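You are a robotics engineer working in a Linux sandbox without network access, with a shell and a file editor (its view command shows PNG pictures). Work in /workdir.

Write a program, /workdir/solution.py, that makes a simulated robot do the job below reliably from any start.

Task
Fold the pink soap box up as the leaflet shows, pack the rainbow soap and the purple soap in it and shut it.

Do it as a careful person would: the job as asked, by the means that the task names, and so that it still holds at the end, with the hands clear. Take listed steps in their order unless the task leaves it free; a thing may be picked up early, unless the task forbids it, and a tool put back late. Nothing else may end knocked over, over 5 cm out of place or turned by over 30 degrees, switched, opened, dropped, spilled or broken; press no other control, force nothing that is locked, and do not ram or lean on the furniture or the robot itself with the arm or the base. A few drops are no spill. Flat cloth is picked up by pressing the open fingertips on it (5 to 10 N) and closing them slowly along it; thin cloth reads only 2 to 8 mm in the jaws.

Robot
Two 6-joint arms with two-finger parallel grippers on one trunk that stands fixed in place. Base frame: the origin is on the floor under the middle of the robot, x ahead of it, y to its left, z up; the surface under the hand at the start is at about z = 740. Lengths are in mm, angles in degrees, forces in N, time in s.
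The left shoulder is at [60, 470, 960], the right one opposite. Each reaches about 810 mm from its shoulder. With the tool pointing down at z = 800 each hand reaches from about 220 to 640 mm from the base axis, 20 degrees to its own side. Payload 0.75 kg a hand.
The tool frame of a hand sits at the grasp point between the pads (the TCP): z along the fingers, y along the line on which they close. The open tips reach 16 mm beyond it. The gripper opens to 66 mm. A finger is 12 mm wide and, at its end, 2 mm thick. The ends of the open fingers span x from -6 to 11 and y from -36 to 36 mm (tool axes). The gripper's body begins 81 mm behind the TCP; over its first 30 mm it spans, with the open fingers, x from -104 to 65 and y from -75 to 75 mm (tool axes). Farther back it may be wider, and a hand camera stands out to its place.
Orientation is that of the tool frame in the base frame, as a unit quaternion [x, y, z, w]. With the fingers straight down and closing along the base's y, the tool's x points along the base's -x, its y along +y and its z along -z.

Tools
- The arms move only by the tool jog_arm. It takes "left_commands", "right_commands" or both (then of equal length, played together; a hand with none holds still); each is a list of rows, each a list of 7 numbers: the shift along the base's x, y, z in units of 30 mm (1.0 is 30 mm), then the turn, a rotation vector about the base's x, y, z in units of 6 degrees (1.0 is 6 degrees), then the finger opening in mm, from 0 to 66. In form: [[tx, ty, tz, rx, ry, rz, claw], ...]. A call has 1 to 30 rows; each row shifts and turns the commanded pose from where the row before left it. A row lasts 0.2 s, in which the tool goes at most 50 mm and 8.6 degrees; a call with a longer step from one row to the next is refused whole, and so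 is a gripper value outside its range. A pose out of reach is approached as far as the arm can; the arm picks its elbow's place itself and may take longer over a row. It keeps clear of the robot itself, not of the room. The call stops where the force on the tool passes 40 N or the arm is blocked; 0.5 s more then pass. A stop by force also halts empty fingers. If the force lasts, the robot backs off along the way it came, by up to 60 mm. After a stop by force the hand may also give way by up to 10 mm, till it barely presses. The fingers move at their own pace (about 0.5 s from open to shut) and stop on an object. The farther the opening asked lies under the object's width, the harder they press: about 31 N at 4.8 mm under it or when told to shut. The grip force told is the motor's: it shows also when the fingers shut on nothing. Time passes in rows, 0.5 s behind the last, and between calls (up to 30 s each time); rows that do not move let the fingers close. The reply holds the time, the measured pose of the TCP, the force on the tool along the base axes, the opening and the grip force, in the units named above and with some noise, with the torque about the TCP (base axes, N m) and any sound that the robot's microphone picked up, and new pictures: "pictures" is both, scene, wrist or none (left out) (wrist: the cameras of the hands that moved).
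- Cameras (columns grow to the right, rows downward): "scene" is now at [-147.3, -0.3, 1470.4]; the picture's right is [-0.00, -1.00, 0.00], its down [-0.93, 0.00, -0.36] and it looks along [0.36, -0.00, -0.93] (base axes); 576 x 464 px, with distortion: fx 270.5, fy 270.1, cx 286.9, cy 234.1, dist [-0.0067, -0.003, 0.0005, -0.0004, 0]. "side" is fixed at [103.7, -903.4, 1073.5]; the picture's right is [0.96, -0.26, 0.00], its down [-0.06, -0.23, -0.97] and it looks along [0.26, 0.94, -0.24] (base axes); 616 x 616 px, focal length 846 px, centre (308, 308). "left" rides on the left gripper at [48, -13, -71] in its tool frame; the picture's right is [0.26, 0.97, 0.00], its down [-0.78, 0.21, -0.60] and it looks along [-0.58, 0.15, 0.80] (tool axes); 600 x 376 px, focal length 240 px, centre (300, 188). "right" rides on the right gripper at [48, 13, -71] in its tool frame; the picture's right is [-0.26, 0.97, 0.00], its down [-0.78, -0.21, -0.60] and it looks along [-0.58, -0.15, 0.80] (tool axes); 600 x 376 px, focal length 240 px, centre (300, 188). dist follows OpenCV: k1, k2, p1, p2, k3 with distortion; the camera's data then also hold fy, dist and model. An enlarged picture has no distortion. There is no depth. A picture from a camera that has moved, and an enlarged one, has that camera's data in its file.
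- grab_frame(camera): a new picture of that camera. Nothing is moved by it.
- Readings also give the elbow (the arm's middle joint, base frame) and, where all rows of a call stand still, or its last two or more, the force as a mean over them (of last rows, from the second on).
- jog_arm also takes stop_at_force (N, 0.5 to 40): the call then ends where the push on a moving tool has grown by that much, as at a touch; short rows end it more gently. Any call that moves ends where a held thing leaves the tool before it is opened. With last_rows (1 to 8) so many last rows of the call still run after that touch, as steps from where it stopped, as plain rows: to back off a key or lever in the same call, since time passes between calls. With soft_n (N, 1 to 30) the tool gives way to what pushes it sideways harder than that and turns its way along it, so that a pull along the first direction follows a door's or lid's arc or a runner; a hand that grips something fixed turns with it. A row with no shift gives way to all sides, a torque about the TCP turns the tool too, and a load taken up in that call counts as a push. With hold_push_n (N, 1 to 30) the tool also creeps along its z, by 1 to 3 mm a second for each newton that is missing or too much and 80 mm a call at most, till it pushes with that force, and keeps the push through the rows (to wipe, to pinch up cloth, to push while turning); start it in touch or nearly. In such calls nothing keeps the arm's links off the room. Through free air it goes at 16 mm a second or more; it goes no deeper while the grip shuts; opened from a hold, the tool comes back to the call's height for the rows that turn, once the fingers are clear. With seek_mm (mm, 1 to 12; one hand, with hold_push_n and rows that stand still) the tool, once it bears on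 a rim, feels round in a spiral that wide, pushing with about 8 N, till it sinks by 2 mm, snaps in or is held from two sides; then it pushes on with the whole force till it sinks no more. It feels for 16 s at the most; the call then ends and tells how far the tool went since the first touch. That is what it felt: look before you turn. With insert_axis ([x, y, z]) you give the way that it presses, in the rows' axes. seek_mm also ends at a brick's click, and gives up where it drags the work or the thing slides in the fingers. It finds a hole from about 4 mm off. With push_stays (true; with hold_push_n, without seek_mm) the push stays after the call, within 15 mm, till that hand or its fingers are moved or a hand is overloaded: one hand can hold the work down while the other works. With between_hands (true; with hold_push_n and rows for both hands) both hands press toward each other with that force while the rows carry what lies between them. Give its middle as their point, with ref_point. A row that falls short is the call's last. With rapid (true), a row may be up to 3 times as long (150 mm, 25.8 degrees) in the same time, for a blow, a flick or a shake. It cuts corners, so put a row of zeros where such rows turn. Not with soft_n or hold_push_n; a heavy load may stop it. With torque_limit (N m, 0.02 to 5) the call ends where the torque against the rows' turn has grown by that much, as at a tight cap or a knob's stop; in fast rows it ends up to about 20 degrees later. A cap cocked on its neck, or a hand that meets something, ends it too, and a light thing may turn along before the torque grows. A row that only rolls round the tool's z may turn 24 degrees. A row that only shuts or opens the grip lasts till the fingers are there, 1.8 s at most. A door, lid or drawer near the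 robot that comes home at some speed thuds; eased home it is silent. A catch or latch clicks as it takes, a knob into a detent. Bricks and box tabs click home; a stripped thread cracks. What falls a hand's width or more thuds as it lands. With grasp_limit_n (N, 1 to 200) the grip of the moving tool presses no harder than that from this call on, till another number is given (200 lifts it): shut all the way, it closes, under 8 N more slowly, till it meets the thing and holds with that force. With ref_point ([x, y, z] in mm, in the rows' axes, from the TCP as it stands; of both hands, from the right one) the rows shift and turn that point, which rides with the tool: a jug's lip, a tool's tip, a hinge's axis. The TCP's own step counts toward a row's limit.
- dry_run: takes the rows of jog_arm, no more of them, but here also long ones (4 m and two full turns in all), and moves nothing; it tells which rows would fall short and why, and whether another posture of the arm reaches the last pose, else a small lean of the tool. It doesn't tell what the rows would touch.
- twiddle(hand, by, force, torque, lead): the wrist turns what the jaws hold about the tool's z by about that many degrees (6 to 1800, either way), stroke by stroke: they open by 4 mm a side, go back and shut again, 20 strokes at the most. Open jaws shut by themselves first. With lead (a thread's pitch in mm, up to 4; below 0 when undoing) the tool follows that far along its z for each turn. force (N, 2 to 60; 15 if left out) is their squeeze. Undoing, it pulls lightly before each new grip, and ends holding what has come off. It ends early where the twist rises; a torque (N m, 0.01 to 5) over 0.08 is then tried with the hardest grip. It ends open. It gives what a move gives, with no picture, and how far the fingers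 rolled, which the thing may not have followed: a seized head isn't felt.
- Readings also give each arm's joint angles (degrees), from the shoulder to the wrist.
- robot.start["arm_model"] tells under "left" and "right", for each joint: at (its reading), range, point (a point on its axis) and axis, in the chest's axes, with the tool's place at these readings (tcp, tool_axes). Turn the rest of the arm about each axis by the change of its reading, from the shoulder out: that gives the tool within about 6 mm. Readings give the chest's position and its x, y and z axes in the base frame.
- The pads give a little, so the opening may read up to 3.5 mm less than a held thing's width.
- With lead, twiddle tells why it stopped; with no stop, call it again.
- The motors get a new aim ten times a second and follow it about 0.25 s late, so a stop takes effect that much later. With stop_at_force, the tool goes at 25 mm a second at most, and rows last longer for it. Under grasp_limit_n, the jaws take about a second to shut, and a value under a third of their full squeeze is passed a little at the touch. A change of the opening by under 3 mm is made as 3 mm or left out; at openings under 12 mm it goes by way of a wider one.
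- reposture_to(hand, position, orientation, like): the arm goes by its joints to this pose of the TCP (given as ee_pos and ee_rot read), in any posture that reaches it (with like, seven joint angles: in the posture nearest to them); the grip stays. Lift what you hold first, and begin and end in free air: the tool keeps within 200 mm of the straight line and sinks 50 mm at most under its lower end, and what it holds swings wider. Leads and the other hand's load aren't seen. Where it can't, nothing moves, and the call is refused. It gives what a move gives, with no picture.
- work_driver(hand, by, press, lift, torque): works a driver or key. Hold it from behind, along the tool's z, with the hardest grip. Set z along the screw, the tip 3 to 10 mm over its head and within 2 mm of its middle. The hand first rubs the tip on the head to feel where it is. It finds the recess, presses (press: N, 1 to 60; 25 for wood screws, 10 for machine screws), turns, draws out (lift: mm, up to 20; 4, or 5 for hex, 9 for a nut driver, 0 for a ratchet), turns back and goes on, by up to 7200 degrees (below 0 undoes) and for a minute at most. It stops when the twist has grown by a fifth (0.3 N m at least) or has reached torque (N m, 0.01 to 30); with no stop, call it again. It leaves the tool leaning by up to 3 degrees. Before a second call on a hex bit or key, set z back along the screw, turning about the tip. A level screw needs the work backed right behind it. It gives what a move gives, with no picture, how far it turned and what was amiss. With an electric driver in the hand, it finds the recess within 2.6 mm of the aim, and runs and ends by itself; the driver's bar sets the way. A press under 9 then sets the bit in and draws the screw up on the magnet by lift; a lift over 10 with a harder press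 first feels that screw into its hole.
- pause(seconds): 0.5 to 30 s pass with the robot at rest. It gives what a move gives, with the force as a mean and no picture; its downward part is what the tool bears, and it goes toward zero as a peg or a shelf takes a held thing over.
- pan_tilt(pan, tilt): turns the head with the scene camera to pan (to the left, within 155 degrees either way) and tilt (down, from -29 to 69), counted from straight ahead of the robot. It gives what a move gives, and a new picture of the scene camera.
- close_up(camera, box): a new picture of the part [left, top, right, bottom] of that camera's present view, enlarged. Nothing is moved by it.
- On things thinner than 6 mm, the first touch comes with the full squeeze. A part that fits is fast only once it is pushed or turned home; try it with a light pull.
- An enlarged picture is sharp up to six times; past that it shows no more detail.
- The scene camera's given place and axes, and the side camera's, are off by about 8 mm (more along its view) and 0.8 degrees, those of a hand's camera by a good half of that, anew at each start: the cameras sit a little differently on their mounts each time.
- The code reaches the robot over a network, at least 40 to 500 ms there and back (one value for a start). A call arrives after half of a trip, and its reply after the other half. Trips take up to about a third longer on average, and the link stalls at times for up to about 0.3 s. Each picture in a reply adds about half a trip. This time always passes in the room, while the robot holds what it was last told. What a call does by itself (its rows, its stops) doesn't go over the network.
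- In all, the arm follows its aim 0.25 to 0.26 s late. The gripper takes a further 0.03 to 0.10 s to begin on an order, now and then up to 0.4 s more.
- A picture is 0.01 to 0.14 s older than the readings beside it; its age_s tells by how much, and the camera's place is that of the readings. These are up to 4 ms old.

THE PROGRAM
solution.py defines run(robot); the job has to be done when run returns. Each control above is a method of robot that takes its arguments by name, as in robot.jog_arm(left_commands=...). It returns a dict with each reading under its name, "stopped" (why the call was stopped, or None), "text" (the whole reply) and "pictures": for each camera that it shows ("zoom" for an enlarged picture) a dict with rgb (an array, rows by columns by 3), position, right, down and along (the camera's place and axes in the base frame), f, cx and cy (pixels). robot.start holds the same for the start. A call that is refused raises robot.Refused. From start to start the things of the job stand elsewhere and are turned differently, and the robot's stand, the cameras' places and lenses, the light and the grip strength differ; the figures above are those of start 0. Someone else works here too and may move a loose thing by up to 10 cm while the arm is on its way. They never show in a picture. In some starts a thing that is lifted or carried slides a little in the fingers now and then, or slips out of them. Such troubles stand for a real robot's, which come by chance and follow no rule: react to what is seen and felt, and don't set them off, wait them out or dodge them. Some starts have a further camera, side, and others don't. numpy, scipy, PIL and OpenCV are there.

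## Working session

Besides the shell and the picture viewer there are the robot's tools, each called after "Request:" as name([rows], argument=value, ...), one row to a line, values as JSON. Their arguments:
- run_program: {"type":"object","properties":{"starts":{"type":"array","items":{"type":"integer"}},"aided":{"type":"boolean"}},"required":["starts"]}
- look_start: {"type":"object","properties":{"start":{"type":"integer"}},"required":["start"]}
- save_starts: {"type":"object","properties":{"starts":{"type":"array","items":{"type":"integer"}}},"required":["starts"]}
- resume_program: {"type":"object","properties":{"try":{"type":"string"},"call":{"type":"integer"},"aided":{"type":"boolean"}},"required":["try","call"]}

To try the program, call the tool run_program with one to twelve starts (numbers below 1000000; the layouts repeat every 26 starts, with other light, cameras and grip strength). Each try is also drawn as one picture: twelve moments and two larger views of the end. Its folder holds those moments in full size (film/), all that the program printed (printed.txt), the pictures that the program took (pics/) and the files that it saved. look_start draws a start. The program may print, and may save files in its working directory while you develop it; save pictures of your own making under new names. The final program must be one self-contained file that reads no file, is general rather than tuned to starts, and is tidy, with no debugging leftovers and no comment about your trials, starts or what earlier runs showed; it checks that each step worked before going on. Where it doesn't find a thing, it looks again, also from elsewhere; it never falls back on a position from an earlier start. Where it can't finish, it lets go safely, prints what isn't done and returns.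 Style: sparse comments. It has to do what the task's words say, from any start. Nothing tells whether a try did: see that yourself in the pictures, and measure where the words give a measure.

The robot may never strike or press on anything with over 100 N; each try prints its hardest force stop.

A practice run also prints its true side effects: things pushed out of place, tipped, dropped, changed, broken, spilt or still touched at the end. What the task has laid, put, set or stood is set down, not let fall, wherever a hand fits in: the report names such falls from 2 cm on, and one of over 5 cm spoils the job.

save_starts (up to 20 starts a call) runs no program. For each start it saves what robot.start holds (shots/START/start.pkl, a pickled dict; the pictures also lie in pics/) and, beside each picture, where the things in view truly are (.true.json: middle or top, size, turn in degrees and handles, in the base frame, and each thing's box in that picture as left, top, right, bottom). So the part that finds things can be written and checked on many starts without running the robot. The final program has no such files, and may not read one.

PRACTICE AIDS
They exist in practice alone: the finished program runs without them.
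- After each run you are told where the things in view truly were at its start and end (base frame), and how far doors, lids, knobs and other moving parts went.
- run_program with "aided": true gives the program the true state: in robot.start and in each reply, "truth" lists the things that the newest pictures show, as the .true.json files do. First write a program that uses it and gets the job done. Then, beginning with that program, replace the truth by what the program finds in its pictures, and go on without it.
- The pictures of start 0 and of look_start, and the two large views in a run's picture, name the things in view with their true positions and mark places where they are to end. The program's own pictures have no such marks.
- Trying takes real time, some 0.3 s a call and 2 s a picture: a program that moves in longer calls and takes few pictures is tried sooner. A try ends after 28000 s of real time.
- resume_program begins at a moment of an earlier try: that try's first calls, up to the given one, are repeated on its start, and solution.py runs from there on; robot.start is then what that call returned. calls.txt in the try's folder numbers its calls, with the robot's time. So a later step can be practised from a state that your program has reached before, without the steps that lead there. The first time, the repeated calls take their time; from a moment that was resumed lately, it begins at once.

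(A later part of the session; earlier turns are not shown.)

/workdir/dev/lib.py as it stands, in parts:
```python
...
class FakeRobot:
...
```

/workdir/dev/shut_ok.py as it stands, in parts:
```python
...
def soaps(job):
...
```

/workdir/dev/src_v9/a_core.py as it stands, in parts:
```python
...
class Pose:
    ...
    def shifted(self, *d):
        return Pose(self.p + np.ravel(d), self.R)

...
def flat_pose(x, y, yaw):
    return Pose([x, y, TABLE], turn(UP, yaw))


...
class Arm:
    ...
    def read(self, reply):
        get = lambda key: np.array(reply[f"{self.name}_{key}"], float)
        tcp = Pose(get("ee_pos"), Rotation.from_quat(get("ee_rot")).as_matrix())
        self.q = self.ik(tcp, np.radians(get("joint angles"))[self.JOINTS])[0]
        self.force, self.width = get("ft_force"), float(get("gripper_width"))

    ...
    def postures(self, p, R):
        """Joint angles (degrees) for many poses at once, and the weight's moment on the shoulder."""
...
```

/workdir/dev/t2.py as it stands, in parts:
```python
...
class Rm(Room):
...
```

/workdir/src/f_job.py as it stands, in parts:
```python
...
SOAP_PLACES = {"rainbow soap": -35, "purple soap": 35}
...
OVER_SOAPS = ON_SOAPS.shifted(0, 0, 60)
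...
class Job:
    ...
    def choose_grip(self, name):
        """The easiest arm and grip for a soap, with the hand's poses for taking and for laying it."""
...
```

```bash
cd /workdir && cat src/a_core.py
```

```text
"""Folds the pink mailer box, packs both soaps and shuts the lid."""
import re
from contextlib import suppress
from functools import lru_cache
from itertools import permutations, product

import cv2
import numpy as np
from scipy import ndimage, sparse
from scipy.optimize import least_squares
from scipy.sparse.csgraph import dijkstra
from scipy.spatial import cKDTree
from scipy.spatial.transform import Rotation

TABLE = 740.0
UP = np.array([0.0, 0.0, 1.0])
NO_FORCE = np.zeros(3)
TIP = np.array([2.7, 0.0, 16.0])  # middle between the finger ends, tool frame
HOLD_READING = 31  # force read on the hand that holds the box down


class Failed(Exception):
    pass


class Slipped(Failed):
    pass


def first(items):
    return items[0]


def vec(*v):
    return np.array(v, float)


def unit(v):
    return np.asarray(v, float) / np.linalg.norm(v)


def cross(a, b):
    return vec(a[1] * b[2] - a[2] * b[1], a[2] * b[0] - a[0] * b[2], a[0] * b[1] - a[1] * b[0])


def exp3(w):
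    return cv2.Rodrigues(np.asarray(w, float))[0]


def log3(R):
    v = vec(R[2, 1] - R[1, 2], R[0, 2] - R[2, 0], R[1, 0] - R[0, 1]) / 2
    s, c = np.linalg.norm(v), (np.trace(R) - 1) / 2
    if c < -0.99:
        return Rotation.from_matrix(R).as_rotvec()
    return v if s < 1e-9 else v * np.arctan2(s, c) / s


def turn(axis, degrees):
    return exp3(unit(axis) * np.radians(degrees))


def wrap(degrees):
    return (degrees + 180) % 360 - 180


def sind(a):
    return np.sin(np.radians(a))


def cosd(a):
    return np.cos(np.radians(a))


class Pose:
    def __init__(self, p, R=np.eye(3)):
        self.p, self.R = np.array(p, float), R

    def __mul__(self, other):
        return Pose(self.p + self.R @ other.p, self.R @ other.R)

    def __call__(self, points):
        return np.asarray(points, float) @ self.R.T + self.p

    def inv(self):
        return Pose(-self.R.T @ self.p, self.R.T)

    def shifted(self, *d):
        return Pose(self.p + np.ravel(d), self.R)

    def to(self, other):
        return np.r_[other.p - self.p, log3(other.R @ self.R.T)]

    def step(self, d):
        return Pose(self.p + d[:3], exp3(d[3:]) @ self.R)

    def swung(self, point, axis, degrees):
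        R = turn(axis, degrees)
        return Pose(point + R @ (self.p - point), R @ self.R)

    @property
    def yaw(self):
        return np.degrees(np.arctan2(self.R[1, 0], self.R[0, 0]))


ORIGIN = Pose((0, 0, 0))


def flat_pose(x, y, yaw):
    return Pose([x, y, TABLE], turn(UP, yaw))


def aim(heading, lean, roll=0.0):
    """Tool axes for fingers that lean from straight down toward a heading.

    At roll 0 the jaws close crosswise to the heading, with the camera below the fingers.
    """
    return turn(UP, heading) @ turn((0, 1, 0), 180 - lean) @ turn(UP, roll)


def heading_of(direction):
    return np.degrees(np.arctan2(direction[1], direction[0]))


def placed(point, R, on_hand):
    return Pose(point - R @ np.array(on_hand, float), R)


@lru_cache
def hand_points(opening, spacing=12):
    """Points that fill the hand. Its parts are given by cross sections: x from, to, y from, to, way behind the ends."""
    parts = [[(-22, 22, -77, 77, 85), (-42, 28, -77, 77, 115)], [(30, 62, -26, 26, 84), (30, 62, -26, 26, 112)],
             [(-113, -105, -25, 25, 103), (-126, -40, -25, 25, 127), (-76, -40, -25, 25, 152)],
             [(-48, 30, -28, 28, 115), (-48, 30, -28, 28, 235)]]
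    finger = vec((-5, 5, 0, 2, 0), (-30, 28, 4.5, 27, 57), (-24, 24, 4.5, 27, 85)) + vec(0, 0, 1, 1, 0) * opening / 2
    parts += [finger, finger * (1, 1, -1, -1, 1)]
    between = lambda a, b, length: np.linspace(a, b, int(abs(length) / spacing) + 2)
    return np.unique([(x, y, -depth) for part in parts for a, b in zip(part, part[1:])
                      for x0, x1, y0, y1, depth in between(a, b, b[4] - a[4])
                      for x in between(x0, x1, x1 - x0) for y in between(y0, y1, y1 - y0)], axis=0)


def yawed(degrees):
    c, s = cosd(degrees), sind(degrees)
    return np.stack([c, -s, 0 * c, s, c, 0 * c, 0 * c, 0 * c, 0 * c + 1], -1).reshape(*np.shape(degrees), 3, 3)


class Arm:
    """Kinematics, calibration and friction feed-forward of one arm. Poses are those of the finger ends."""

    JOINTS = [0, 1, 3, 4, 5, 6]
    BAND = np.radians([0.2, 0.55, 0.45, 0.15, 0.18, 0.15])
    BAND_PER_NM = np.radians([0, 0.075, 0, 0, 0, 0])
    SAG_PER_NM = np.radians([0, 0.17, 0.085, 0, 0, 0])
    STIFFNESS = vec(140, 260, 230, 60, 60, 30)
    # joint zeros, link lag, link sag (degrees), camera shift (mm), camera turn (degrees)
    CAL_MEAN = np.r_[np.zeros(6), -0.05, -0.15, -0.15, -0.12, -0.05, -0.1, np.zeros(8)]
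    CAL_SD = np.r_[1, 1, 1, 2.5, 2.5, 2.5, np.full(6, 0.05), 0.06, 0.15, np.full(3, 4.0), np.full(3, 0.35)]

    def __init__(self, start, name):
        model, chest = start["arm_model"][name], np.array(start["chest position"])
        self.name, self.sign = name, 1 if name == "left" else -1
        self.zero = np.radians(model["at"])[self.JOINTS]
        self.limits = np.radians(model["range"])[self.JOINTS]
        self.points = np.array(model["point"])[self.JOINTS] + chest
        self.axes = np.array([unit(model["axis"][j]) for j in self.JOINTS])
        axes = Rotation.from_matrix(np.array(model["tool_axes"]).T).as_matrix()
        self.home = Pose(model["tcp"] + chest, axes)
        self.stretched = self.fk(np.zeros(6))
        self.rest = Pose((380, 470 * self.sign, 950), aim(0, 10))
        self.cal = self.CAL_MEAN.copy()
        self.side = np.zeros(6)
        self.read(start)
        self.claw = 66.0
        self.trim = np.zeros(18)  # offset of the command, friction band, local rest
        self.trim_cov = np.diag(np.radians([0] * 6 + [0.1, 0.2, 0.1] + [0.06] * 9) ** 2)
        self.give_in()
        self.guess_command()

    def read(self, reply):
        get = lambda key: np.array(reply[f"{self.name}_{key}"], float)
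        tcp = Pose(get("ee_pos"), Rotation.from_quat(get("ee_rot")).as_matrix())
        self.q = self.ik(tcp, np.radians(get("joint angles"))[self.JOINTS])[0]
        self.force, self.width = get("ft_force"), float(get("gripper_width"))

    def give_in(self):
        self.goal, self.load, self.strain = self.q.copy(), NO_FORCE, np.zeros(6)

    def guess_command(self, unplayed=None):
        """Estimates the robot's commanded pose, from the readings or by going back over rows that weren't played."""
        if unplayed is None:
            self.sent, self.trim[:6] = self.fk(self.q - self.SAG_PER_NM * self.gravity(self.q))[0], 0
        for row in reversed(unplayed or []):
            self.sent = self.sent.step(-np.r_[np.multiply(row[:3], 30), np.radians(row[3:6]) * 6])
        self.trim_cov[:6] = self.trim_cov[:, :6] = 0
        self.trim_cov[:6, :6] = np.diag(np.r_[2, 2, 6, np.radians([0.7] * 3)] ** 2)

    def fk(self, q):
        R, t, axes, points = np.eye(3), np.zeros(3), [], []
        for axis, point, angle in zip(self.axes, self.points, q - self.zero):
            axes.append(R @ axis)
            points.append(R @ point + t)
            R = R @ exp3(axis * angle)
            t = points[-1] - R @ point
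        return Pose(t, R) * self.home, np.array(axes), np.array(points)

    def jacobian(self, q, offset=np.zeros(3)):
        tcp, axes, points = self.fk(q)
        return tcp, np.r_[np.cross(axes, tcp(offset) - points).T, axes.T]

    def ik(self, tcp, q):
        weight = vec(1, 1, 1, 200, 200, 200)
        for _ in range(40):
            now, J = self.jacobian(q)
            error, J = now.to(tcp) * weight, J * weight[:, None]
            if np.linalg.norm(error) < 0.02:
                break
            d = np.linalg.solve(J.T @ J + 4 * np.eye(6), J.T @ error)
            q = np.clip(q + d * min(1, 0.3 / np.abs(d).max()), *self.limits.T)
        return q, np.linalg.norm(error)

    def gravity(self, q):
        tcp, axes, p = self.fk(q)
        fore = 0.9 * (p[2] + p[4]) / 2 + 0.3 * p[5] + 0.7 * tcp((0, 0, -100))
        moments = fore + 0.8 * (p[1] + p[2]) / 2 - 2.7 * p[1], fore - 1.9 * p[2]
        return vec(0, *[-0.0098 * axes[j + 1] @ cross(m, UP) for j, m in enumerate(moments)], 0, 0, 0)

    def slack(self, gravity, side, cal):
        sag = vec(0, cal[12] * (gravity[1] - 7.5), cal[13] * (gravity[2] - 4), 0, 0, 0)
        return np.radians(cal[:6] + cal[6:12] * side + sag)

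    def true_tcp(self, q, side, cal):
        return self.fk(q + self.slack(self.gravity(q), side, cal))[0]

    @property
    def pose(self):
        return self.true_tcp(self.q, self.side, self.cal) * Pose(TIP)

    @property
    def target(self):
        return self.true_tcp(self.goal, self.side, self.cal) * Pose(TIP)

    def mount(self, view):
        return self.fk(self.q)[0].inv() * view.pose

    def camera(self, mount, q=None, side=None, cal=None):
        q, side, cal = (self.q, self.side, self.cal) if q is None else (q, side, cal)
        return self.true_tcp(q, side, cal) * mount.step(np.r_[cal[14:17], np.radians(cal[17:])])

    def trim_matrix(self, q, side):
        tcp, J = self.jacobian(q)
        weight = vec(1, 1, 1, 200, 200, 200)
        J = J * weight[:, None]
        inverse = np.linalg.solve(J.T @ J + 400 * np.eye(6), J.T) * weight
        return np.c_[inverse[:, :3], inverse[:, 3:] @ tcp.R, np.diag(side), np.eye(6)]

    def motor_aim(self, q, side, load):
        g = self.gravity(q)
        push = self.jacobian(q, TIP)[1][:3].T @ load / 1000 / self.STIFFNESS
        band = self.BAND + self.BAND_PER_NM * np.abs(g)
        return q + band * side - self.SAG_PER_NM * g + push + self.strain + self.trim_matrix(q, side) @ self.trim

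    def learn(self, moved):
        """After a move through free air, what is left of the error trims the feed-forward."""
        drift = np.radians(0.1) * min(1.0, np.abs(moved).max() / 0.3 + 0.2)
        self.trim_cov[12:, 12:] += np.eye(6) * drift ** 2
        sliding = np.abs(self.side) > 0.99
        if sliding.any():
            H = self.trim_matrix(self.goal, self.side)[sliding]
            gain = self.trim_cov @ H.T @ np.linalg.inv(H @ self.trim_cov @ H.T + np.eye(len(H)) * np.radians(0.07) ** 2)
            self.trim += gain @ np.clip((self.goal - self.q)[sliding], -0.03, 0.03)
            self.trim_cov -= gain @ H @ self.trim_cov

    def absorb(self, limit):
        """What the joints lag behind under a load is kept as a lead of the command, up to a force."""
        strain = self.strain + self.goal - self.q
        J = self.jacobian(self.q, TIP)[1][:3]
        force = np.linalg.solve(J @ (J / self.STIFFNESS).T / 1000, J @ strain)
        self.strain, self.goal = strain * min(1, limit / (np.linalg.norm(force) + 1e-6)), self.q.copy()

    def trace(self, poses, speed):
        """Link angles along straight lines through the poses."""
        now, path = self.target, []
        q = self.goal + self.slack(self.gravity(self.goal), self.side, self.cal)
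        for pose in poses:
            d = now.to(pose)
            n = int(np.ceil(max(np.linalg.norm(d[:3]) / speed, np.linalg.norm(d[3:]) / min(0.1, speed / 90), 1e-3)))
            for k in range(1, n + 1):
                q, miss = self.ik(now.step(d * k / n) * Pose(-TIP), q)
                if miss > 3:
                    raise Failed(f"the {self.name} hand can't reach {pose.p.round()}")
                path.append(q)
            now = pose
        return path

    def postures(self, p, R):
        """Joint angles (degrees) for many poses at once, and the weight's moment on the shoulder."""
        tcp, _, joints = self.stretched
        upper, fore = joints[2] - joints[1], np.linalg.norm(joints[4] - joints[2])
        hand = tcp(TIP) - joints[4]
        wrist = p - R @ hand - joints[1]
        azimuth, out = heading_of(wrist.T), np.hypot(wrist[:, 0], wrist[:, 1])
        span, length = np.linalg.norm(wrist, axis=1), np.linalg.norm(upper)
        corner = lambda a, b: np.degrees(np.arccos(np.clip((a * a + span * span - b * b) / (2 * a * span), -1, 1)))
        slope = np.degrees(np.arctan2(out, wrist[:, 2]))
        rise, dip = slope - corner(length, fore), slope + corner(fore, length)
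        shoulder = rise - heading_of(upper[[2, 0]])
        M = yawed(-azimuth) @ R
        s, c = sind(dip)[:, None], cosd(dip)[:, None]
        x, y, z = c * M[:, 0] - s * M[:, 2], M[:, 1], s * M[:, 0] + c * M[:, 2]
        q = np.c_[-azimuth, shoulder, dip - shoulder, -heading_of([x[:, 2], y[:, 2]]),
                  np.degrees(np.arccos(np.clip(z[:, 2], -1, 1))), -heading_of([-z[:, 0], z[:, 1]])]
        q[:, [0, 3, 5]] *= self.sign
        return q, 0.0098 * (0.85 * length * sind(rise) + 1.45 * out + 102 * M[:, 0, 2])

    def route(self, pose, detour):
        """Poses on the way that the joints would take, raised so that it doesn't sag, and shifted by a detour."""
        end, start = np.radians(self.postures(pose.p[None], pose.R[None])[0][0]), self.target
        way = [start.shifted(detour)]
        for k in np.linspace(0, 1, int(np.abs(end - self.goal).max() / 0.4) + 2)[1:-1]:
            at = self.fk(self.goal + k * (end - self.goal))[0] * Pose(TIP)
            at.p[2] = max(at.p[2], start.p[2] + k * (pose.p[2] - start.p[2]))
            way.append(at.shifted(detour))
        way.append(pose.shifted(detour))
        return way + [pose] if np.any(detour) else way[1:]

    def stay(self, count, claw=None, load=None):
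        return self.rows([self.target] * count, claw=claw, load=load)

    def row(self, q):
        tcp = self.fk(q)[0]
        d, self.sent = self.sent.to(tcp), tcp
        n = int(max(np.linalg.norm(d[:3]) / 48, np.degrees(np.linalg.norm(d[3:])) / 8.4)) + 1
        return [[*map(float, d[:3] / 30 / n), *map(float, np.degrees(d[3:]) / 6 / n), float(self.claw)]] * n

    def rows(self, poses, speed=10.0, claw=None, load=None):
        """Rows through the poses. Speed is in mm a row; load is the force to exert by the end."""
        rows, path = [], self.trace(poses, speed)
        link = self.goal + self.slack(self.gravity(self.goal), self.side, self.cal)
        load0, load1 = self.load, self.load if load is None else np.array(load, float)
        self.claw = self.claw if claw is None else claw
        relax = 0 if load is None else self.strain / len(path)
        for k, q in enumerate(path):
            side = np.clip(self.side + (q - link) / np.radians(0.05), -1, 1)
            # Joints that turn back are first taken across their dead band.
            if np.abs(side - self.side)[:3].max() > 1 and np.abs(q - link).max() < 0.04:
                here = link - self.slack(self.gravity(self.goal), side, self.cal)
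                rows += self.row(self.motor_aim(here, side, self.load))
            self.side, link = side, q
            self.load, self.strain = load0 + (load1 - load0) * (k + 1) / len(path), self.strain - relax
            self.goal = q - self.slack(self.gravity(self.goal), side, self.cal)
            rows += self.row(self.motor_aim(self.goal, side, self.load))
        return rows


class Rig:
    def __init__(self, robot):
        self.robot = robot
        self.left, self.right = Arm(robot.start, "left"), Arm(robot.start, "right")
        self.arms = self.left, self.right
        self.room = None
        self.grey = {}

    def other(self, arm):
        return self.right if arm is self.left else self.left

    @staticmethod
    def pad(rows):
        length = max(map(len, rows.values()))
        for arm, own in rows.items():
            own += [[0.0] * 6 + [float(arm.claw)]] * (length - len(own))
        return length

    def send(self, rows):
        for k in range(0, self.pad(rows), 30):
            reply = self.robot.jog_arm(**{f"{arm.name}_commands": own[k:k + 30] for arm, own in rows.items()})
            for arm in self.arms:
                arm.read(reply)
            if reply["stopped"]:
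                LOG("STOP", reply["stopped"][:90], "now the measured" in reply["stopped"])  #DEV
                self.after_stop(rows)
                raise (Slipped if "left the tool" in reply["stopped"] else Failed)(reply["stopped"])
            if "out of reach" in reply["text"]:
                LOG("REACH", [l[:200] for l in reply["text"].split("\n") if "out of reach" in l])  #DEV
                played = k + int(re.search(r"out of reach.*?row (\d+)", reply["text"])[1]) - 1
                for arm, own in rows.items():
                    arm.guess_command(own[played:] if arm.load.any() else None)
                    arm.give_in()
                raise Failed("a pose was out of reach")
        return reply

    def after_stop(self, moved):
        """A stop sets the command of both arms to where they are. An arm that was only pressing presses again."""
        for arm in self.arms:
            arm.guess_command()
            if arm in moved:
                arm.give_in()
        for arm in self.arms:
            if arm.load.any():
                load, arm.load = arm.load, NO_FORCE
                self.send({arm: arm.stay(4, load=load)})
                if np.linalg.norm(arm.force) > HOLD_READING:
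                    self.bear_down(arm)

    def move(self, arm, *poses, speed=25.0, claw=None, load=None, free=False):
        """Free tells that nothing is touched, so that the move may trim the feed-forward."""
        before = arm.goal
        self.send({arm: arm.rows(poses or [arm.target], speed, claw, load)})
        if free:
            lag = np.linalg.norm(arm.pose.p - arm.target.p)
            if lag > 7: LOG("LAG", arm.name, arm.pose.p - arm.target.p)  #DEV
            if lag > 25:
                arm.give_in()
                arm.guess_command()
                raise Failed(f"the {arm.name} hand is held up")
            arm.learn(arm.goal - before)

    def travel(self, arm, pose, *then, claw=None, speed=35):
        """Goes through free air, by a detour where the short way comes too near the other hand or the room."""
        other = self.other(arm)
        tree = cKDTree(other.pose(hand_points(round(other.width))))
        hand, options = hand_points(round(max(arm.width, claw or 0)), 30), []
        for x, y, z in ((0, 0, 0), (0, 0, 50), (0, 70, 30), (-50, 70, 80), (0, 150, 60), (-100, 120, 140)):
            with suppress(Failed):
                route = arm.route(pose, vec(x, y * arm.sign, z))
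                points = np.array([arm.fk(q)[0](hand + TIP) for q in arm.trace(route, 35)])
                gaps = tree.query(points, distance_upper_bound=40)[0].min(1)
                if self.room:
                    gaps = np.minimum(gaps, self.room.clearance(points).min(1))
                options.append((gaps.min(), route))
                if gaps.min() >= min(30, gaps[0] - 2, gaps[-1] - 2):
                    break
        if len(options) > 1: LOG("detour", arm.name, [o[0] for o in options])  #DEV
        if not options:
            raise Failed(f"the {arm.name} hand finds no way to {pose.p.round()}")
        _, route = max(options, key=first)
        self.move(arm, *route, *then, speed=speed, claw=claw, free=True)

    def park(self, arm):
        if np.linalg.norm(arm.target.p - arm.rest.p) > 30:
            self.travel(arm, arm.rest, speed=45)

    def move_together(self, arms, stations, speed, load=None):
        """The hands pass stations in step; each station has a pose for each hand."""
        rows = {arm: [] for arm in arms}
        for poses in stations:
            for arm, pose in zip(arms, poses):
                rows[arm] += arm.rows([pose], speed, 0, load)
            self.pad(rows)
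        self.send(rows)

    def servo(self, arm, pose, limit=10, claw=None, tolerance=1.5, tries=3):
        """Goes to a pose against a load that isn't known. Gives the distance that is left."""
        for _ in range(tries):
            arm.absorb(limit)
            with suppress(Slipped):
                self.move(arm, pose, speed=5, claw=claw)
            miss = np.linalg.norm(arm.pose.p - pose.p)
            if miss < tolerance:
                break
        return miss

    def urge(self, arm, direction, tolerance=2):
        """Pushes harder while the hand is short of its aim in a direction. Gives how short it stays."""
        short = lambda: (arm.target.p - arm.pose.p) @ direction
        for _ in range(3):
            if short() > tolerance and np.linalg.norm(arm.force) < 24:
                self.send({arm: arm.stay(3, load=arm.load + np.clip(short(), 2, 6) * direction)})
        return short()

    def press(self, arm, pose):
        self.send({arm: arm.rows([pose], 4) + arm.stay(3, load=-14 * UP)})
        self.bear_down(arm)

    def bear_down(self, arm):
        """Presses more or less till the force reads as it should."""
        for _ in range(3):
            missing = HOLD_READING - np.linalg.norm(arm.force)
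            LOG("press", arm.name, arm.load, arm.force)  #DEV
            if -2 < missing < 3:
                break
            self.send({arm: arm.stay(2, load=(*arm.load[:2], np.clip(arm.load[2] - 0.65 * missing, -37, -5)))})

    def grab(self, arm):
        return View(self.robot.grab_frame(camera=arm.name)["pictures"][arm.name], self.grey.get(arm.name))

    def look(self, arm):
        """A picture from the hand's camera, placed by the calibrated arm."""
        view = self.grab(arm)
        view.pose = arm.camera(arm.mount(view))
        view.hide_fingers(arm.pose, arm.width)
        return view

    def overview(self):
        for arm in self.arms:
            self.park(arm)
        wide = View(self.robot.pan_tilt(pan=0, tilt=53)["pictures"]["scene"])
        uv = wide.project([(x, y, TABLE) for x in (215, 720) for y in (-430, 480)])
        picture = self.robot.close_up(camera="scene", box=np.r_[uv.min(0), uv.max(0)].tolist())["pictures"]["zoom"]
        table = [(x, y, TABLE) for x in range(260, 560, 10) for y in range(-300, 560, 10)]
        return View(picture, View(picture).grey_at(table))
```

```bash
cd /workdir && python3 dev/mont.py dev/m.png 4 0.5 $(for d in runs/099_start*; do ls $d/pics/*zoom.png | tail -1; done); cat src/e_plan.py; cat dev/lib.py; cat dev/t2.py
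```

```text
HOLD_FORCE = -26 * UP
HOLDS = [aim(*angles) for angles in product(range(0, 360, 30), (12, 22, 29, 36), (180, 90, -90, 0))]
DRAG_FORCE = -10 * UP
DRAG_SPOTS = (-104, -62), (104, -62), (-92, 140), (92, 140)


def excess(value, good, worst):
    return np.maximum((value - good) / (worst - good), 0) ** 2


def holding(spot, R):
    return Pose(vec(*spot, CARD + 5 * abs(R[2, 0])), R)


class Part:
    """A piece of work. Each way of doing it is a list of (pose, opening, force) in the box's frame."""

    def __init__(self, ways, spots=(), by_helper=False):
        self.ways, self.spots, self.by_helper = ways, list(spots), by_helper


class Stage:
    """Parts that are done with the box in one place, the helper holding it down at one of their spots."""

    def __init__(self, name, parts, result, perform, states=({},), workers=("left", "right")):
        self.name, self.parts, self.result, self.perform, self.workers = name, parts, result, perform, workers
        self.states = states  # what a failure may leave
        self.crowding = None


class Drag:
    """Closed hands press on the flat blank and draw it along. It takes two to turn it."""

    def __init__(self, arms, spots, lean):
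        self.arms, self.spots, self.turns = arms, spots, len(arms) > 1
        self.axes = [aim(-80, 8, -90) if arm.name == "left" else aim(62, lean, 90) for arm in arms]
        self.label = spots, lean  #DEV

    def poses(self, box, height=0):
        return [Pose(box((*spot, CARD + height)), R) for spot, R in zip(self.spots, self.axes)]


class Grip:
    """One hand has a side wall by its faces."""

    def __init__(self, arm, name, angle, flip, lean):
        panel = PANELS[name]
        pose = Pose(panel.crease + (panel.length - 15) * panel.out, np.c_[flip * panel.axis, flip * UP, -panel.out])
        self.arm, self.turns = arm, True
        self.pose = panel_frames(ORIGIN, {name: angle})[name] * pose * Pose((0, 0, 0), turn((0, 1, 0), lean))
        self.label = arm.name, name, flip, lean  #DEV


class Planner:
    """Finds where on the table a stage is easy for both arms, and how to slide the box there.

    Boxes are rows of x, y, yaw. Each term of a cost is 1 at its limit.
    """

    AXES = np.arange(260, 501, 20), np.arange(-100, 381, 20), np.arange(-180, 180, 10)
    REGRIP, PER_MM = 0.12, 0.0003

    def __init__(self, rig):
        self.rig = rig
        self.grid = None

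    @staticmethod
    def world(boxes, points):
        return np.c_[boxes[:, :2], np.full(len(boxes), TABLE)][:, None] + points @ yawed(-boxes[:, 2])

    def effort(self, arm, p, R, opening, force, limit):
        q, moment = arm.postures(p, R)
        out = p - arm.points[1]
        radius = np.hypot(out[:, 0], out[:, 1])
        moment += (radius * force[..., 2] - out[:, 2] * (force * out)[:, :2].sum(1) / radius) / 1000
        pushes = np.abs(force[..., :2]).max(initial=0) > 5
        terms = np.array([excess(q[:, 1], 52, 67), excess(q[:, 2], 60, 24), excess(np.abs(q[:, 3]), 100, 150),
                          excess(q[:, 4], 40, 15), excess(q[:, 4], 108, 120), excess(np.abs(q[:, 5]), 135, 163),
                          excess(moment, 9.5, 13), excess(radius, *((390, 310) if pushes else (330, 230))),
                          excess(self.rig.room.overhang(p), -20, 0) * (p[:, 2] < TABLE + 10)])
        cost = np.where(terms.max(0) <= limit, terms.sum(0), np.inf)
        alive = np.isfinite(cost)
        hand = p[alive, None] + hand_points(opening, 999) @ R[alive].swapaxes(1, 2)
        # The robot keeps its commanded pose off the platform, and that lies about 1 mm a newton beyond the real one.
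        commanded = hand + np.broadcast_to(force, p.shape)[alive, None] - (6, 0, 10)
        gap = np.minimum(self.rig.room.clearance(hand), self.rig.room.to_platform(commanded)).min(1)
        cost[alive] += np.where(excess(gap, 25, 7) <= limit, excess(gap, 25, 7), np.inf)
        return cost, q[:, 5]

    def hardest(self, arm, boxes, keys, limit):
        """The cost of the worst pose of a way, whose roll must not pass the wrist's stop."""
        cost, roll = np.zeros(len(boxes)), np.full(len(boxes), np.nan)
        for pose, opening, force in keys:
            alive = np.isfinite(cost)
            R = yawed(boxes[alive, 2])
            p = self.world(boxes[alive], pose.p[None])[:, 0]
            own, now = self.effort(arm, p, R @ pose.R, round(opening), R @ force, limit)
            cost[alive] = np.where(np.abs(now - roll[alive]) > 150, np.inf, np.maximum(cost[alive], own))
            roll[alive] = now
        return cost

    def room_for(self, boxes, angles, limit):
        gap = self.rig.room.clearance(self.world(boxes, card_points(angles)[::3])).min(1)
        overhang = self.rig.room.overhang(self.world(boxes, PANELS["floor"].rim[::4])).max(1)
        terms = np.array([excess(gap, 35, 8), excess(overhang, -10, 40)])
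        return np.where(terms.max(0) <= limit, terms.sum(0), np.inf) / 2

    @staticmethod
    def crowding(part, states):
        """How near the holding hand comes to the working one and to raised card, by way, hold and spot."""
        if not part.spots:
            return np.zeros((len(part.ways), len(HOLDS), 1))
        card = np.concatenate([card_points(angles) for angles in states])
        holds = [[holding(spot, R) for spot in part.spots] for R in HOLDS]
        hands = np.array([[hold(hand_points(0, 16)) for hold in row] for row in holds])
        raised = np.array([[hold.inv()(card[card[:, 2] > 8]) for hold in row] for row in holds])
        gap = lambda these, those, most: cKDTree(those).query(these, distance_upper_bound=most)[0].min(-1).clip(0, most)
        swept = [np.concatenate([pose(hand_points(round(opening))) for pose, opening, _ in keys])
                 for keys in part.ways.values()]
        cost = np.array([excess(gap(hands, points, 25), 25, 11) for points in swept])
        cost += excess(gap(raised, hand_points(0, 3), 12), 12, 4)
        off_first = np.linalg.norm(np.subtract(part.spots, part.spots[0]), axis=1)
        return np.where(cost <= 1, cost / 2 + off_first / 600, np.inf)

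    def assess(self, stage, boxes, angles, limit):
        """The stage's cost for each box; for the first box also the worker, and the way and the hold of each part."""
        states = angles, {**angles, **stage.result}
        if stage.crowding is None:
            stage.crowding = [self.crowding(part, states) for part in stage.parts]
        base = np.max([self.room_for(boxes, state, limit) for state in states], 0)
        best, choice = np.full(len(boxes), np.inf), None
        held = any(part.spots for part in stage.parts)
        holds = [h for h in range(len(HOLDS) if held else 1) if all(np.isfinite(c[:, h]).any() for c in stage.crowding)]
        wrist = lambda pose: pose((0, 0, -215))
        for worker in (arm for arm in self.rig.arms if arm.name in stage.workers):
            helper, cells, tables = self.rig.other(worker), np.flatnonzero(np.isfinite(base)), []
            for part in stage.parts:
                tables.append(np.array([self.hardest(helper if part.by_helper else worker, boxes[cells], keys, limit)
                                        for keys in part.ways.values()]))
                alive = np.isfinite(tables[-1]).any(0)
                cells, tables = cells[alive], [table[:, alive] for table in tables]
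            outward = worker.sign * yawed(boxes[cells, 2])[:, 1]

            @lru_cache
            def holding_down(spot, h):
                return self.hardest(helper, boxes[cells], [(holding(spot, HOLDS[h]), 0, HOLD_FORCE)], limit)

            for h in holds if len(cells) else []:
                total, ways = base[cells], []
                for part, table, crowding in zip(stage.parts, tables, stage.crowding):
                    table, chosen = table + crowding[:, h].min(1, keepdims=True), []
                    for k, (way, keys) in enumerate(part.ways.items()):
                        spot = part.spots[crowding[k, h].argmin()] if part.spots else None
                        hold = spot and holding(spot, HOLDS[h])
                        if hold and np.isfinite(table[k]).any():
                            apart = (np.array([wrist(key[0]) - wrist(hold) for key in keys]) @ outward.T).min(0)
                            table[k] += excess(apart, 130, 60) + 0.6 * holding_down(spot, h) / len(stage.parts) ** 0.5
                        chosen.append((way, hold))
                    total = total + table.min(0) / len(stage.parts) ** 0.5
                    ways.append(chosen[table[:, 0].argmin()])
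                if cells[0] == 0 and total[0] < best[0]:
                    choice = worker, ways
                best[cells] = np.minimum(best[cells], total)
        return best, choice

    def handles(self, angles):
        walls = [name for name in ("left side", "right side") if angles.get(name, 0) > 60]
        if walls:
            return [Grip(arm, name, angles[name], flip, lean)
                    for arm, name, flip, lean in product(self.rig.arms, walls, (1, -1), (-25, 0, 25))]
        return ([Drag(self.rig.arms, spots, lean) for spots in permutations(DRAG_SPOTS, 2) for lean in (20, 32)]
                + [Drag([arm], [spot], 20) for arm in self.rig.arms for spot in ((0, 0), (0, 130))])

    def handling(self, handle, boxes, limit):
        if isinstance(handle, Grip):
            keys = [(handle.pose.shifted(0, 0, rise), 26, NO_FORCE) for rise in (0, 45)]
            return self.hardest(handle.arm, boxes, keys, limit)
        tips = self.world(boxes, np.array([(*spot, CARD) for spot in handle.spots]))
        cost = excess(tips[:, 0, 1] - tips[:, -1, 1], 130, 70) * handle.turns
        cost[cost > limit] = np.inf
        for k, (arm, R) in enumerate(zip(handle.arms, handle.axes)):
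            alive = np.isfinite(cost)
            cost[alive] += self.effort(arm, tips[alive, k], np.tile(R, (alive.sum(), 1, 1)), 0, DRAG_FORCE, limit)[0]
        return cost

    @staticmethod
    def apart(a, b):
        d = a - b
        return np.sqrt(d[..., 0] ** 2 + d[..., 1] ** 2 + (2 * wrap(d[..., 2])) ** 2)

    def ways_from(self, here, angles, limit):
        """Shortest paths through a layer of the grid for each handle; the last layer is the box let go."""
        handles, count = self.handles(angles), len(self.grid)
        room = self.room_for(self.grid, angles, limit)
        free, ids = np.flatnonzero(np.isfinite(room)), np.arange(count).reshape(*map(len, self.AXES))
        steps = np.concatenate([np.c_[ids.ravel(), np.roll(ids, shift, (0, 1, 2)).ravel()]
                                for shift in product((-1, 0, 1), repeat=3) if any(shift)])
        lengths = self.apart(self.grid[steps[:, 0]], self.grid[steps[:, 1]])
        steps, lengths = steps[lengths < 40], lengths[lengths < 40]
        away, straight = self.apart(self.grid, here), self.grid[steps[:, 0], 2] == self.grid[steps[:, 1], 2]
        ahead = np.abs(wrap(self.grid[:, 2] - here[2])) <= 5
        let_go, source, edges = len(handles) * count, (len(handles) + 1) * count, []
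        for k, handle in enumerate(handles):
            cost = np.full(count, np.inf)
            cost[free] = room[free] + self.handling(handle, self.grid[free], limit)
            cells = np.flatnonzero(np.isfinite(cost))
            weight = self.PER_MM * lengths * (1 + 2 * cost[steps].sum(1))
            usable = np.isfinite(weight) & (straight | handle.turns)
            near, far = cells[(away[cells] < 45) & (ahead[cells] | handle.turns)], cells[away[cells] > 16]
            grip = self.REGRIP + self.handling(handle, here[None], limit + 0.3)[0] / 4 + 3 * self.PER_MM * away[near]
            edges += [np.c_[steps[usable] + k * count, weight[usable]],
                      np.c_[cells + let_go, cells + k * count, self.REGRIP + cost[cells] / 4],
                      np.c_[far + k * count, far + let_go, 1e-6 + cost[far] / 8],
                      np.c_[np.full(len(near), source), near + k * count, grip][np.isfinite(grip)]]
        start, end, weight = np.concatenate(edges).T
        graph = sparse.csr_matrix((weight, (start.astype(int), end.astype(int))), (source + 1,) * 2)
        distance, previous = dijkstra(graph, indices=source, return_predecessors=True)

        def first_leg(cell):
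            nodes = [let_go + cell]
            while previous[nodes[-1]] != source:
                nodes.append(previous[nodes[-1]])
            nodes = np.array(nodes[::-1])
            path = np.r_[[here], self.grid[nodes[:np.argmax(nodes >= let_go)] % count]]
            path[:, 2] = here[2] + np.r_[0, np.cumsum(wrap(np.diff(path[:, 2])))]
            for _ in range(2):
                path[1:-1] = (path[:-2] + 2 * path[1:-1] + path[2:]) / 4
            return handles[nodes[0] // count], [flat_pose(*row) for row in path]

        return distance[let_go:source], first_leg

    def plan(self, stages, box, angles, patience):
        """The stage to do next, with either how to do it here or the next slide of the box."""
        here = vec(*box.p[:2], box.yaw)
        self.grid = np.array(list(product(*self.AXES))) + (0, 0, (here[2] + 5) % 10 - 5)
        for limit in (1.0, 1.4):
            (cost,), choice, stage = min([(*self.assess(stage, here[None], angles, limit + 0.3), stage)
                                          for stage in stages], key=first)
            if cost > patience + self.REGRIP:
                distance, first_leg = self.ways_from(here, angles, limit)
                totals, there = min([(self.assess(other, self.grid, angles, limit)[0] + distance, other)
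                                     for other in stages], key=lambda option: option[0].min())
                cell = totals.argmin()
                LOG("plan", there.name, "here", cost, "there", self.grid[cell], totals[cell], distance[cell])  #DEV
                if totals[cell] + patience < cost:
                    return there, None, first_leg(cell)
            if choice:
                LOG("do", stage.name, here, cost, choice[0].name, [(w, h and (*h.p[:2], heading_of(h.R[:, 2]), np.degrees(np.arccos(-h.R[2, 2])), round(h.R[2, 0], 1))) for w, h in choice[1]])  #DEV
                return stage, choice, None
        raise Failed(f"there is no place within reach for the {stage.name}")
import glob,pickle,json,time,sys
exec(''.join(open(f).read() for f in sorted(glob.glob('/workdir/src/*.py'))))
np.set_printoptions(precision=1,suppress=True,linewidth=200)
def fmt(a):
    if isinstance(a,(float,np.floating)):return f'{a:.2f}' if abs(a)<1 else f'{a:.1f}'
    if isinstance(a,(list,tuple)):return '['+' '.join(map(fmt,a))+']'
    if isinstance(a,dict):return '{'+' '.join(f'{k}:{fmt(v)}' for k,v in a.items())+'}'
    return str(a)
QUIET=False
def LOG(*a):
    if not QUIET:print(' '.join(map(fmt,a)))
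def TRUTH(*a):pass
def load(f):
    d=json.load(open(f[:-4]+'.json'));d['rgb']=cv2.imread(f)[...,::-1].copy();return d
def truth(s):
    T={}
    for f in glob.glob(f'/workdir/shots/{s}/pics/*.true.json'):
        d=json.load(open(f))
        for x in (d['things'] if isinstance(d,dict) else d): T[x['name']]=x
    return T
class FakeRobot:
    def __init__(s,n=9):s.start=pickle.load(open(f'/workdir/shots/{n}/start.pkl','rb'))
def balanced(pic):
    return View(pic,View(pic).grey_at([(x, y, TABLE) for x in range(260, 560, 10) for y in range(-300, 560, 10)]))
def restore(f):
    import zlib
    h=open('/workdir/dev/harness.py').read();exec(h[h.index('def enc'):h.index('def CHECK')],globals())
    n,arms,state,cams,room,grey,seen=pickle.loads(zlib.decompress(open(f,'rb').read()))
    job=Job(FakeRobot());job.rig.room,job.rig.grey=dec(room),grey;job.__dict__.update(dec(state))
    for a,d in zip(job.rig.arms,arms):a.__dict__.update(dec(d))
    return job
_P={}
def kept(run,n):
    h=open('/workdir/dev/harness.py').read();exec(h[h.index('def enc'):h.index('def CHECK')],globals())
    pose,box,angles,grey,*more=pickle.load(open(f'/workdir/runs/{run}/o{n:04d}.pkl','rb'))
    if run not in _P:_P[run]={f:cv2.resize(cv2.imread(f),(60,38),interpolation=3).astype(float) for f in glob.glob(f'/workdir/runs/{run}/pics/*t.png')}
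    o=cv2.resize(cv2.imread(f'/workdir/runs/{run}/o{n:04d}.jpg'),(60,38),interpolation=3)
    f=min(_P[run],key=lambda f:np.abs(_P[run][f]-o).mean())
    v=View(load(f),grey[f[:-4].split('_')[-1]]);v.pose=dec(pose);v.more=[dec(m) for m in more[:2]];nm=f[:-4].split('_')[-1]
    if len(more)>2: p,R,w=more[2][nm];hand=Pose(p,R)
    else:
        s=-1 if nm=='left' else 1;R=np.array([[0.26*-s,.97,0],[-.78,.21*-s,-.6],[-.58,.15*-s,.8]]).T
        hand,w=v.pose*Pose([48,13*s,-71],Rotation.from_matrix(R).as_matrix()).inv()*Pose(TIP),32
    v.hide_fingers(hand,w)
    return v,dec(box),angles
exec(open('/workdir/dev/lib.py').read())
class Rm(Room):
    def __init__(s,n):
        T=truth(n);x,y=np.arange(0,800,4.),np.arange(-700,700,4.);P=np.stack(np.meshgrid(x,y,indexing='ij'),-1)
        a,b=T['rainbow soap'],T['purple soap'];c=(vec(*a['centre'])+b['centre'])[:2]/2;Rr=turn(UP,a['yaw']-4)[:2,:2]
        l=np.abs((P-c)@Rr);low=(l[...,0]<62)&(l[...,1]<102)
        lx,ly,lyaw=LEAF[n];l=(P-(lx,ly))@turn(UP,lyaw)[:2,:2];tall=(np.abs(l[...,0])<205)&(l[...,1]>0)|(x[:,None]>760)
        s.low,s.tall=(ndimage.distance_transform_edt(~m)*4 for m in(low,tall))
        t=T['pink soap box'];s.on_table=flat_pose(*t['centre'][:2],t['yaw'])(card_points({}))
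        s.soaps={k:Pose((*T[k]['centre'][:2],767),turn(UP,T[k]['yaw'])) for k in SOAP_PLACES}
# middle of the leaflet's front edge, read off the top views
LEAF={0:(555,65,-86),1:(565,325,-103),2:(597,190,-88),3:(610,300,-95),4:(600,330,-95),5:(612,280,-86),6:(585,195,-77),7:(660,60,-85),8:(655,110,-90),9:(638,-50,-94),10:(648,270,-87),11:(605,0,-83),12:(690,215,-77),13:(552,140,-90),14:(610,-100,-103),15:(620,60,-104),16:(610,135,-75),17:(640,150,-103),18:(630,-50,-86),19:(620,-80,-97),20:(632,70,-90),21:(625,15,-94),22:(618,240,-97),23:(640,160,-103),24:(635,255,-77),25:(622,90,-90)}
_c=Planner.crowding;_C={}
def cached(part,states):
    key=(repr([sorted(x.items()) for x in states]),repr(part.spots),repr([k[0].p.round() for w in part.ways.values() for k in w]))
    if key not in _C:_C[key]=_c(part,states)
    return _C[key]
Planner.crowding=staticmethod(cached)
def sim(n):
    job=Job(FakeRobot(n));job.rig.room=Rm(n);job.soaps=job.rig.room.soaps;t=truth(n)['pink soap box'];job.box=flat_pose(*t['centre'][:2],t['yaw'])
    hands='left','right';out=[];t0=time.time()
    for names,mk in zip(STEPS,(job.side_stage,job.front_stage,job.wing_stage,job.flap_stage,job.packing_stage)):
        while stages:=[mk(x) for x in names if x not in job.done]:
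            for k in range(8):
                try:stage,choice,slide=job.planner.plan(stages,job.box,job.angles,.05*k)
                except Failed as e:print(n,*out,'FAILED',e);return
                if choice:break
                LOG('slide',slide[0].label,len(slide[1]));job.box=slide[1][-1]
            c=job.planner.assess(stage,vec(*job.box.p[:2],job.box.yaw)[None],job.angles,1.3)[0][0]
            out.append(f"{'>'*k}{''.join(w[0] for w in stage.name.split())}:{choice[0].name[0].upper()}({job.box.p[0]:.0f},{job.box.p[1]:.0f},{job.box.yaw:.0f}){c:.2f}")
            job.done.append(stage.name);job.angles.update(stage.result)
    print(n,*out,f'{time.time()-t0:.0f}s',flush=True)
if __name__=='__main__':
    QUIET=len(sys.argv)>2
    for n in map(int,sys.argv[1:]):sim(n)
```

View /workdir/dev/m.png

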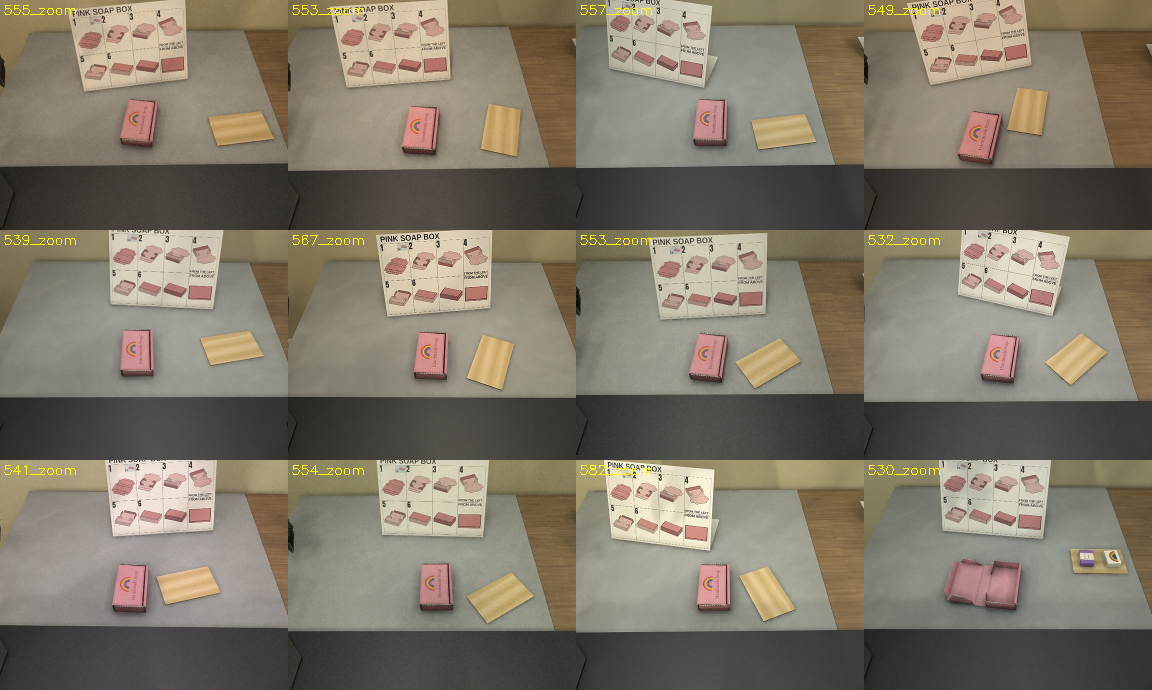

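```bash
cd /workdir && cat > dev/t30.py <<'E'
exec(open('/workdir/dev/t2.py').read().split("if __name__")[0])
job=Job(FakeRobot(25));job.rig.room=Rm(25);job.soaps=job.rig.room.soaps
job.box=flat_pose(380,41,-6)
print(np.degrees(job.rig.right.limits))
arm=job.rig.right
for name in SOAP_PLACES:
    arm,grip,place=job.choose_grip(name)
    for nm,p in (('hover',job.soaps[name]*grip.shifted(0,0,15)*Pose((0,0,-60))),('take',job.soaps[name]*grip),('place',job.box*place),('over',job.box*OVER_SOAPS)):
        print(name,nm,p.p,arm.postures(p.p[None],p.R[None])[0][0])
E
python3 dev/t30.py
```

```text
[[-175.  175.]
 [-104.   70.]
 [   2.  178.]
 [-175.  175.]
 [-105.  126.]
 [-175.  175.]]
grip 0.13 right 27.0 -99.0
rainbow soap hover [ 526.2 -360.6  823.5] [ 11.5  56.9  44.5   4.  105.3   8.6]
rainbow soap take [ 499. -362.  755.] [11.9 55.9 60.3  4.  90.5  7.9]
rainbow soap place [345.7  49.6 754.9] [ 56.7  46.8  79.2  23.3  31.8 135.3]
rainbow soap over [379.2  33.  829.4] [ 51.6  38.3  81.1  28.7  36.3 127.9]
grip 0.39 right 27.0 -92.0
purple soap hover [ 527.2 -267.9  823.5] [ 19.   67.5  23.6  11.2 113.7  25.2]
purple soap take [ 500. -266.  755.] [20.  62.  47.9 10.7 94.9 22.6]
purple soap place [415.3  42.3 754.9] [ 50.1  53.2  66.   23.1  40.2 131.1]
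purple soap over [379.2  33.  829.4] [ 51.6  38.3  81.1  28.7  36.3 127.9]
```

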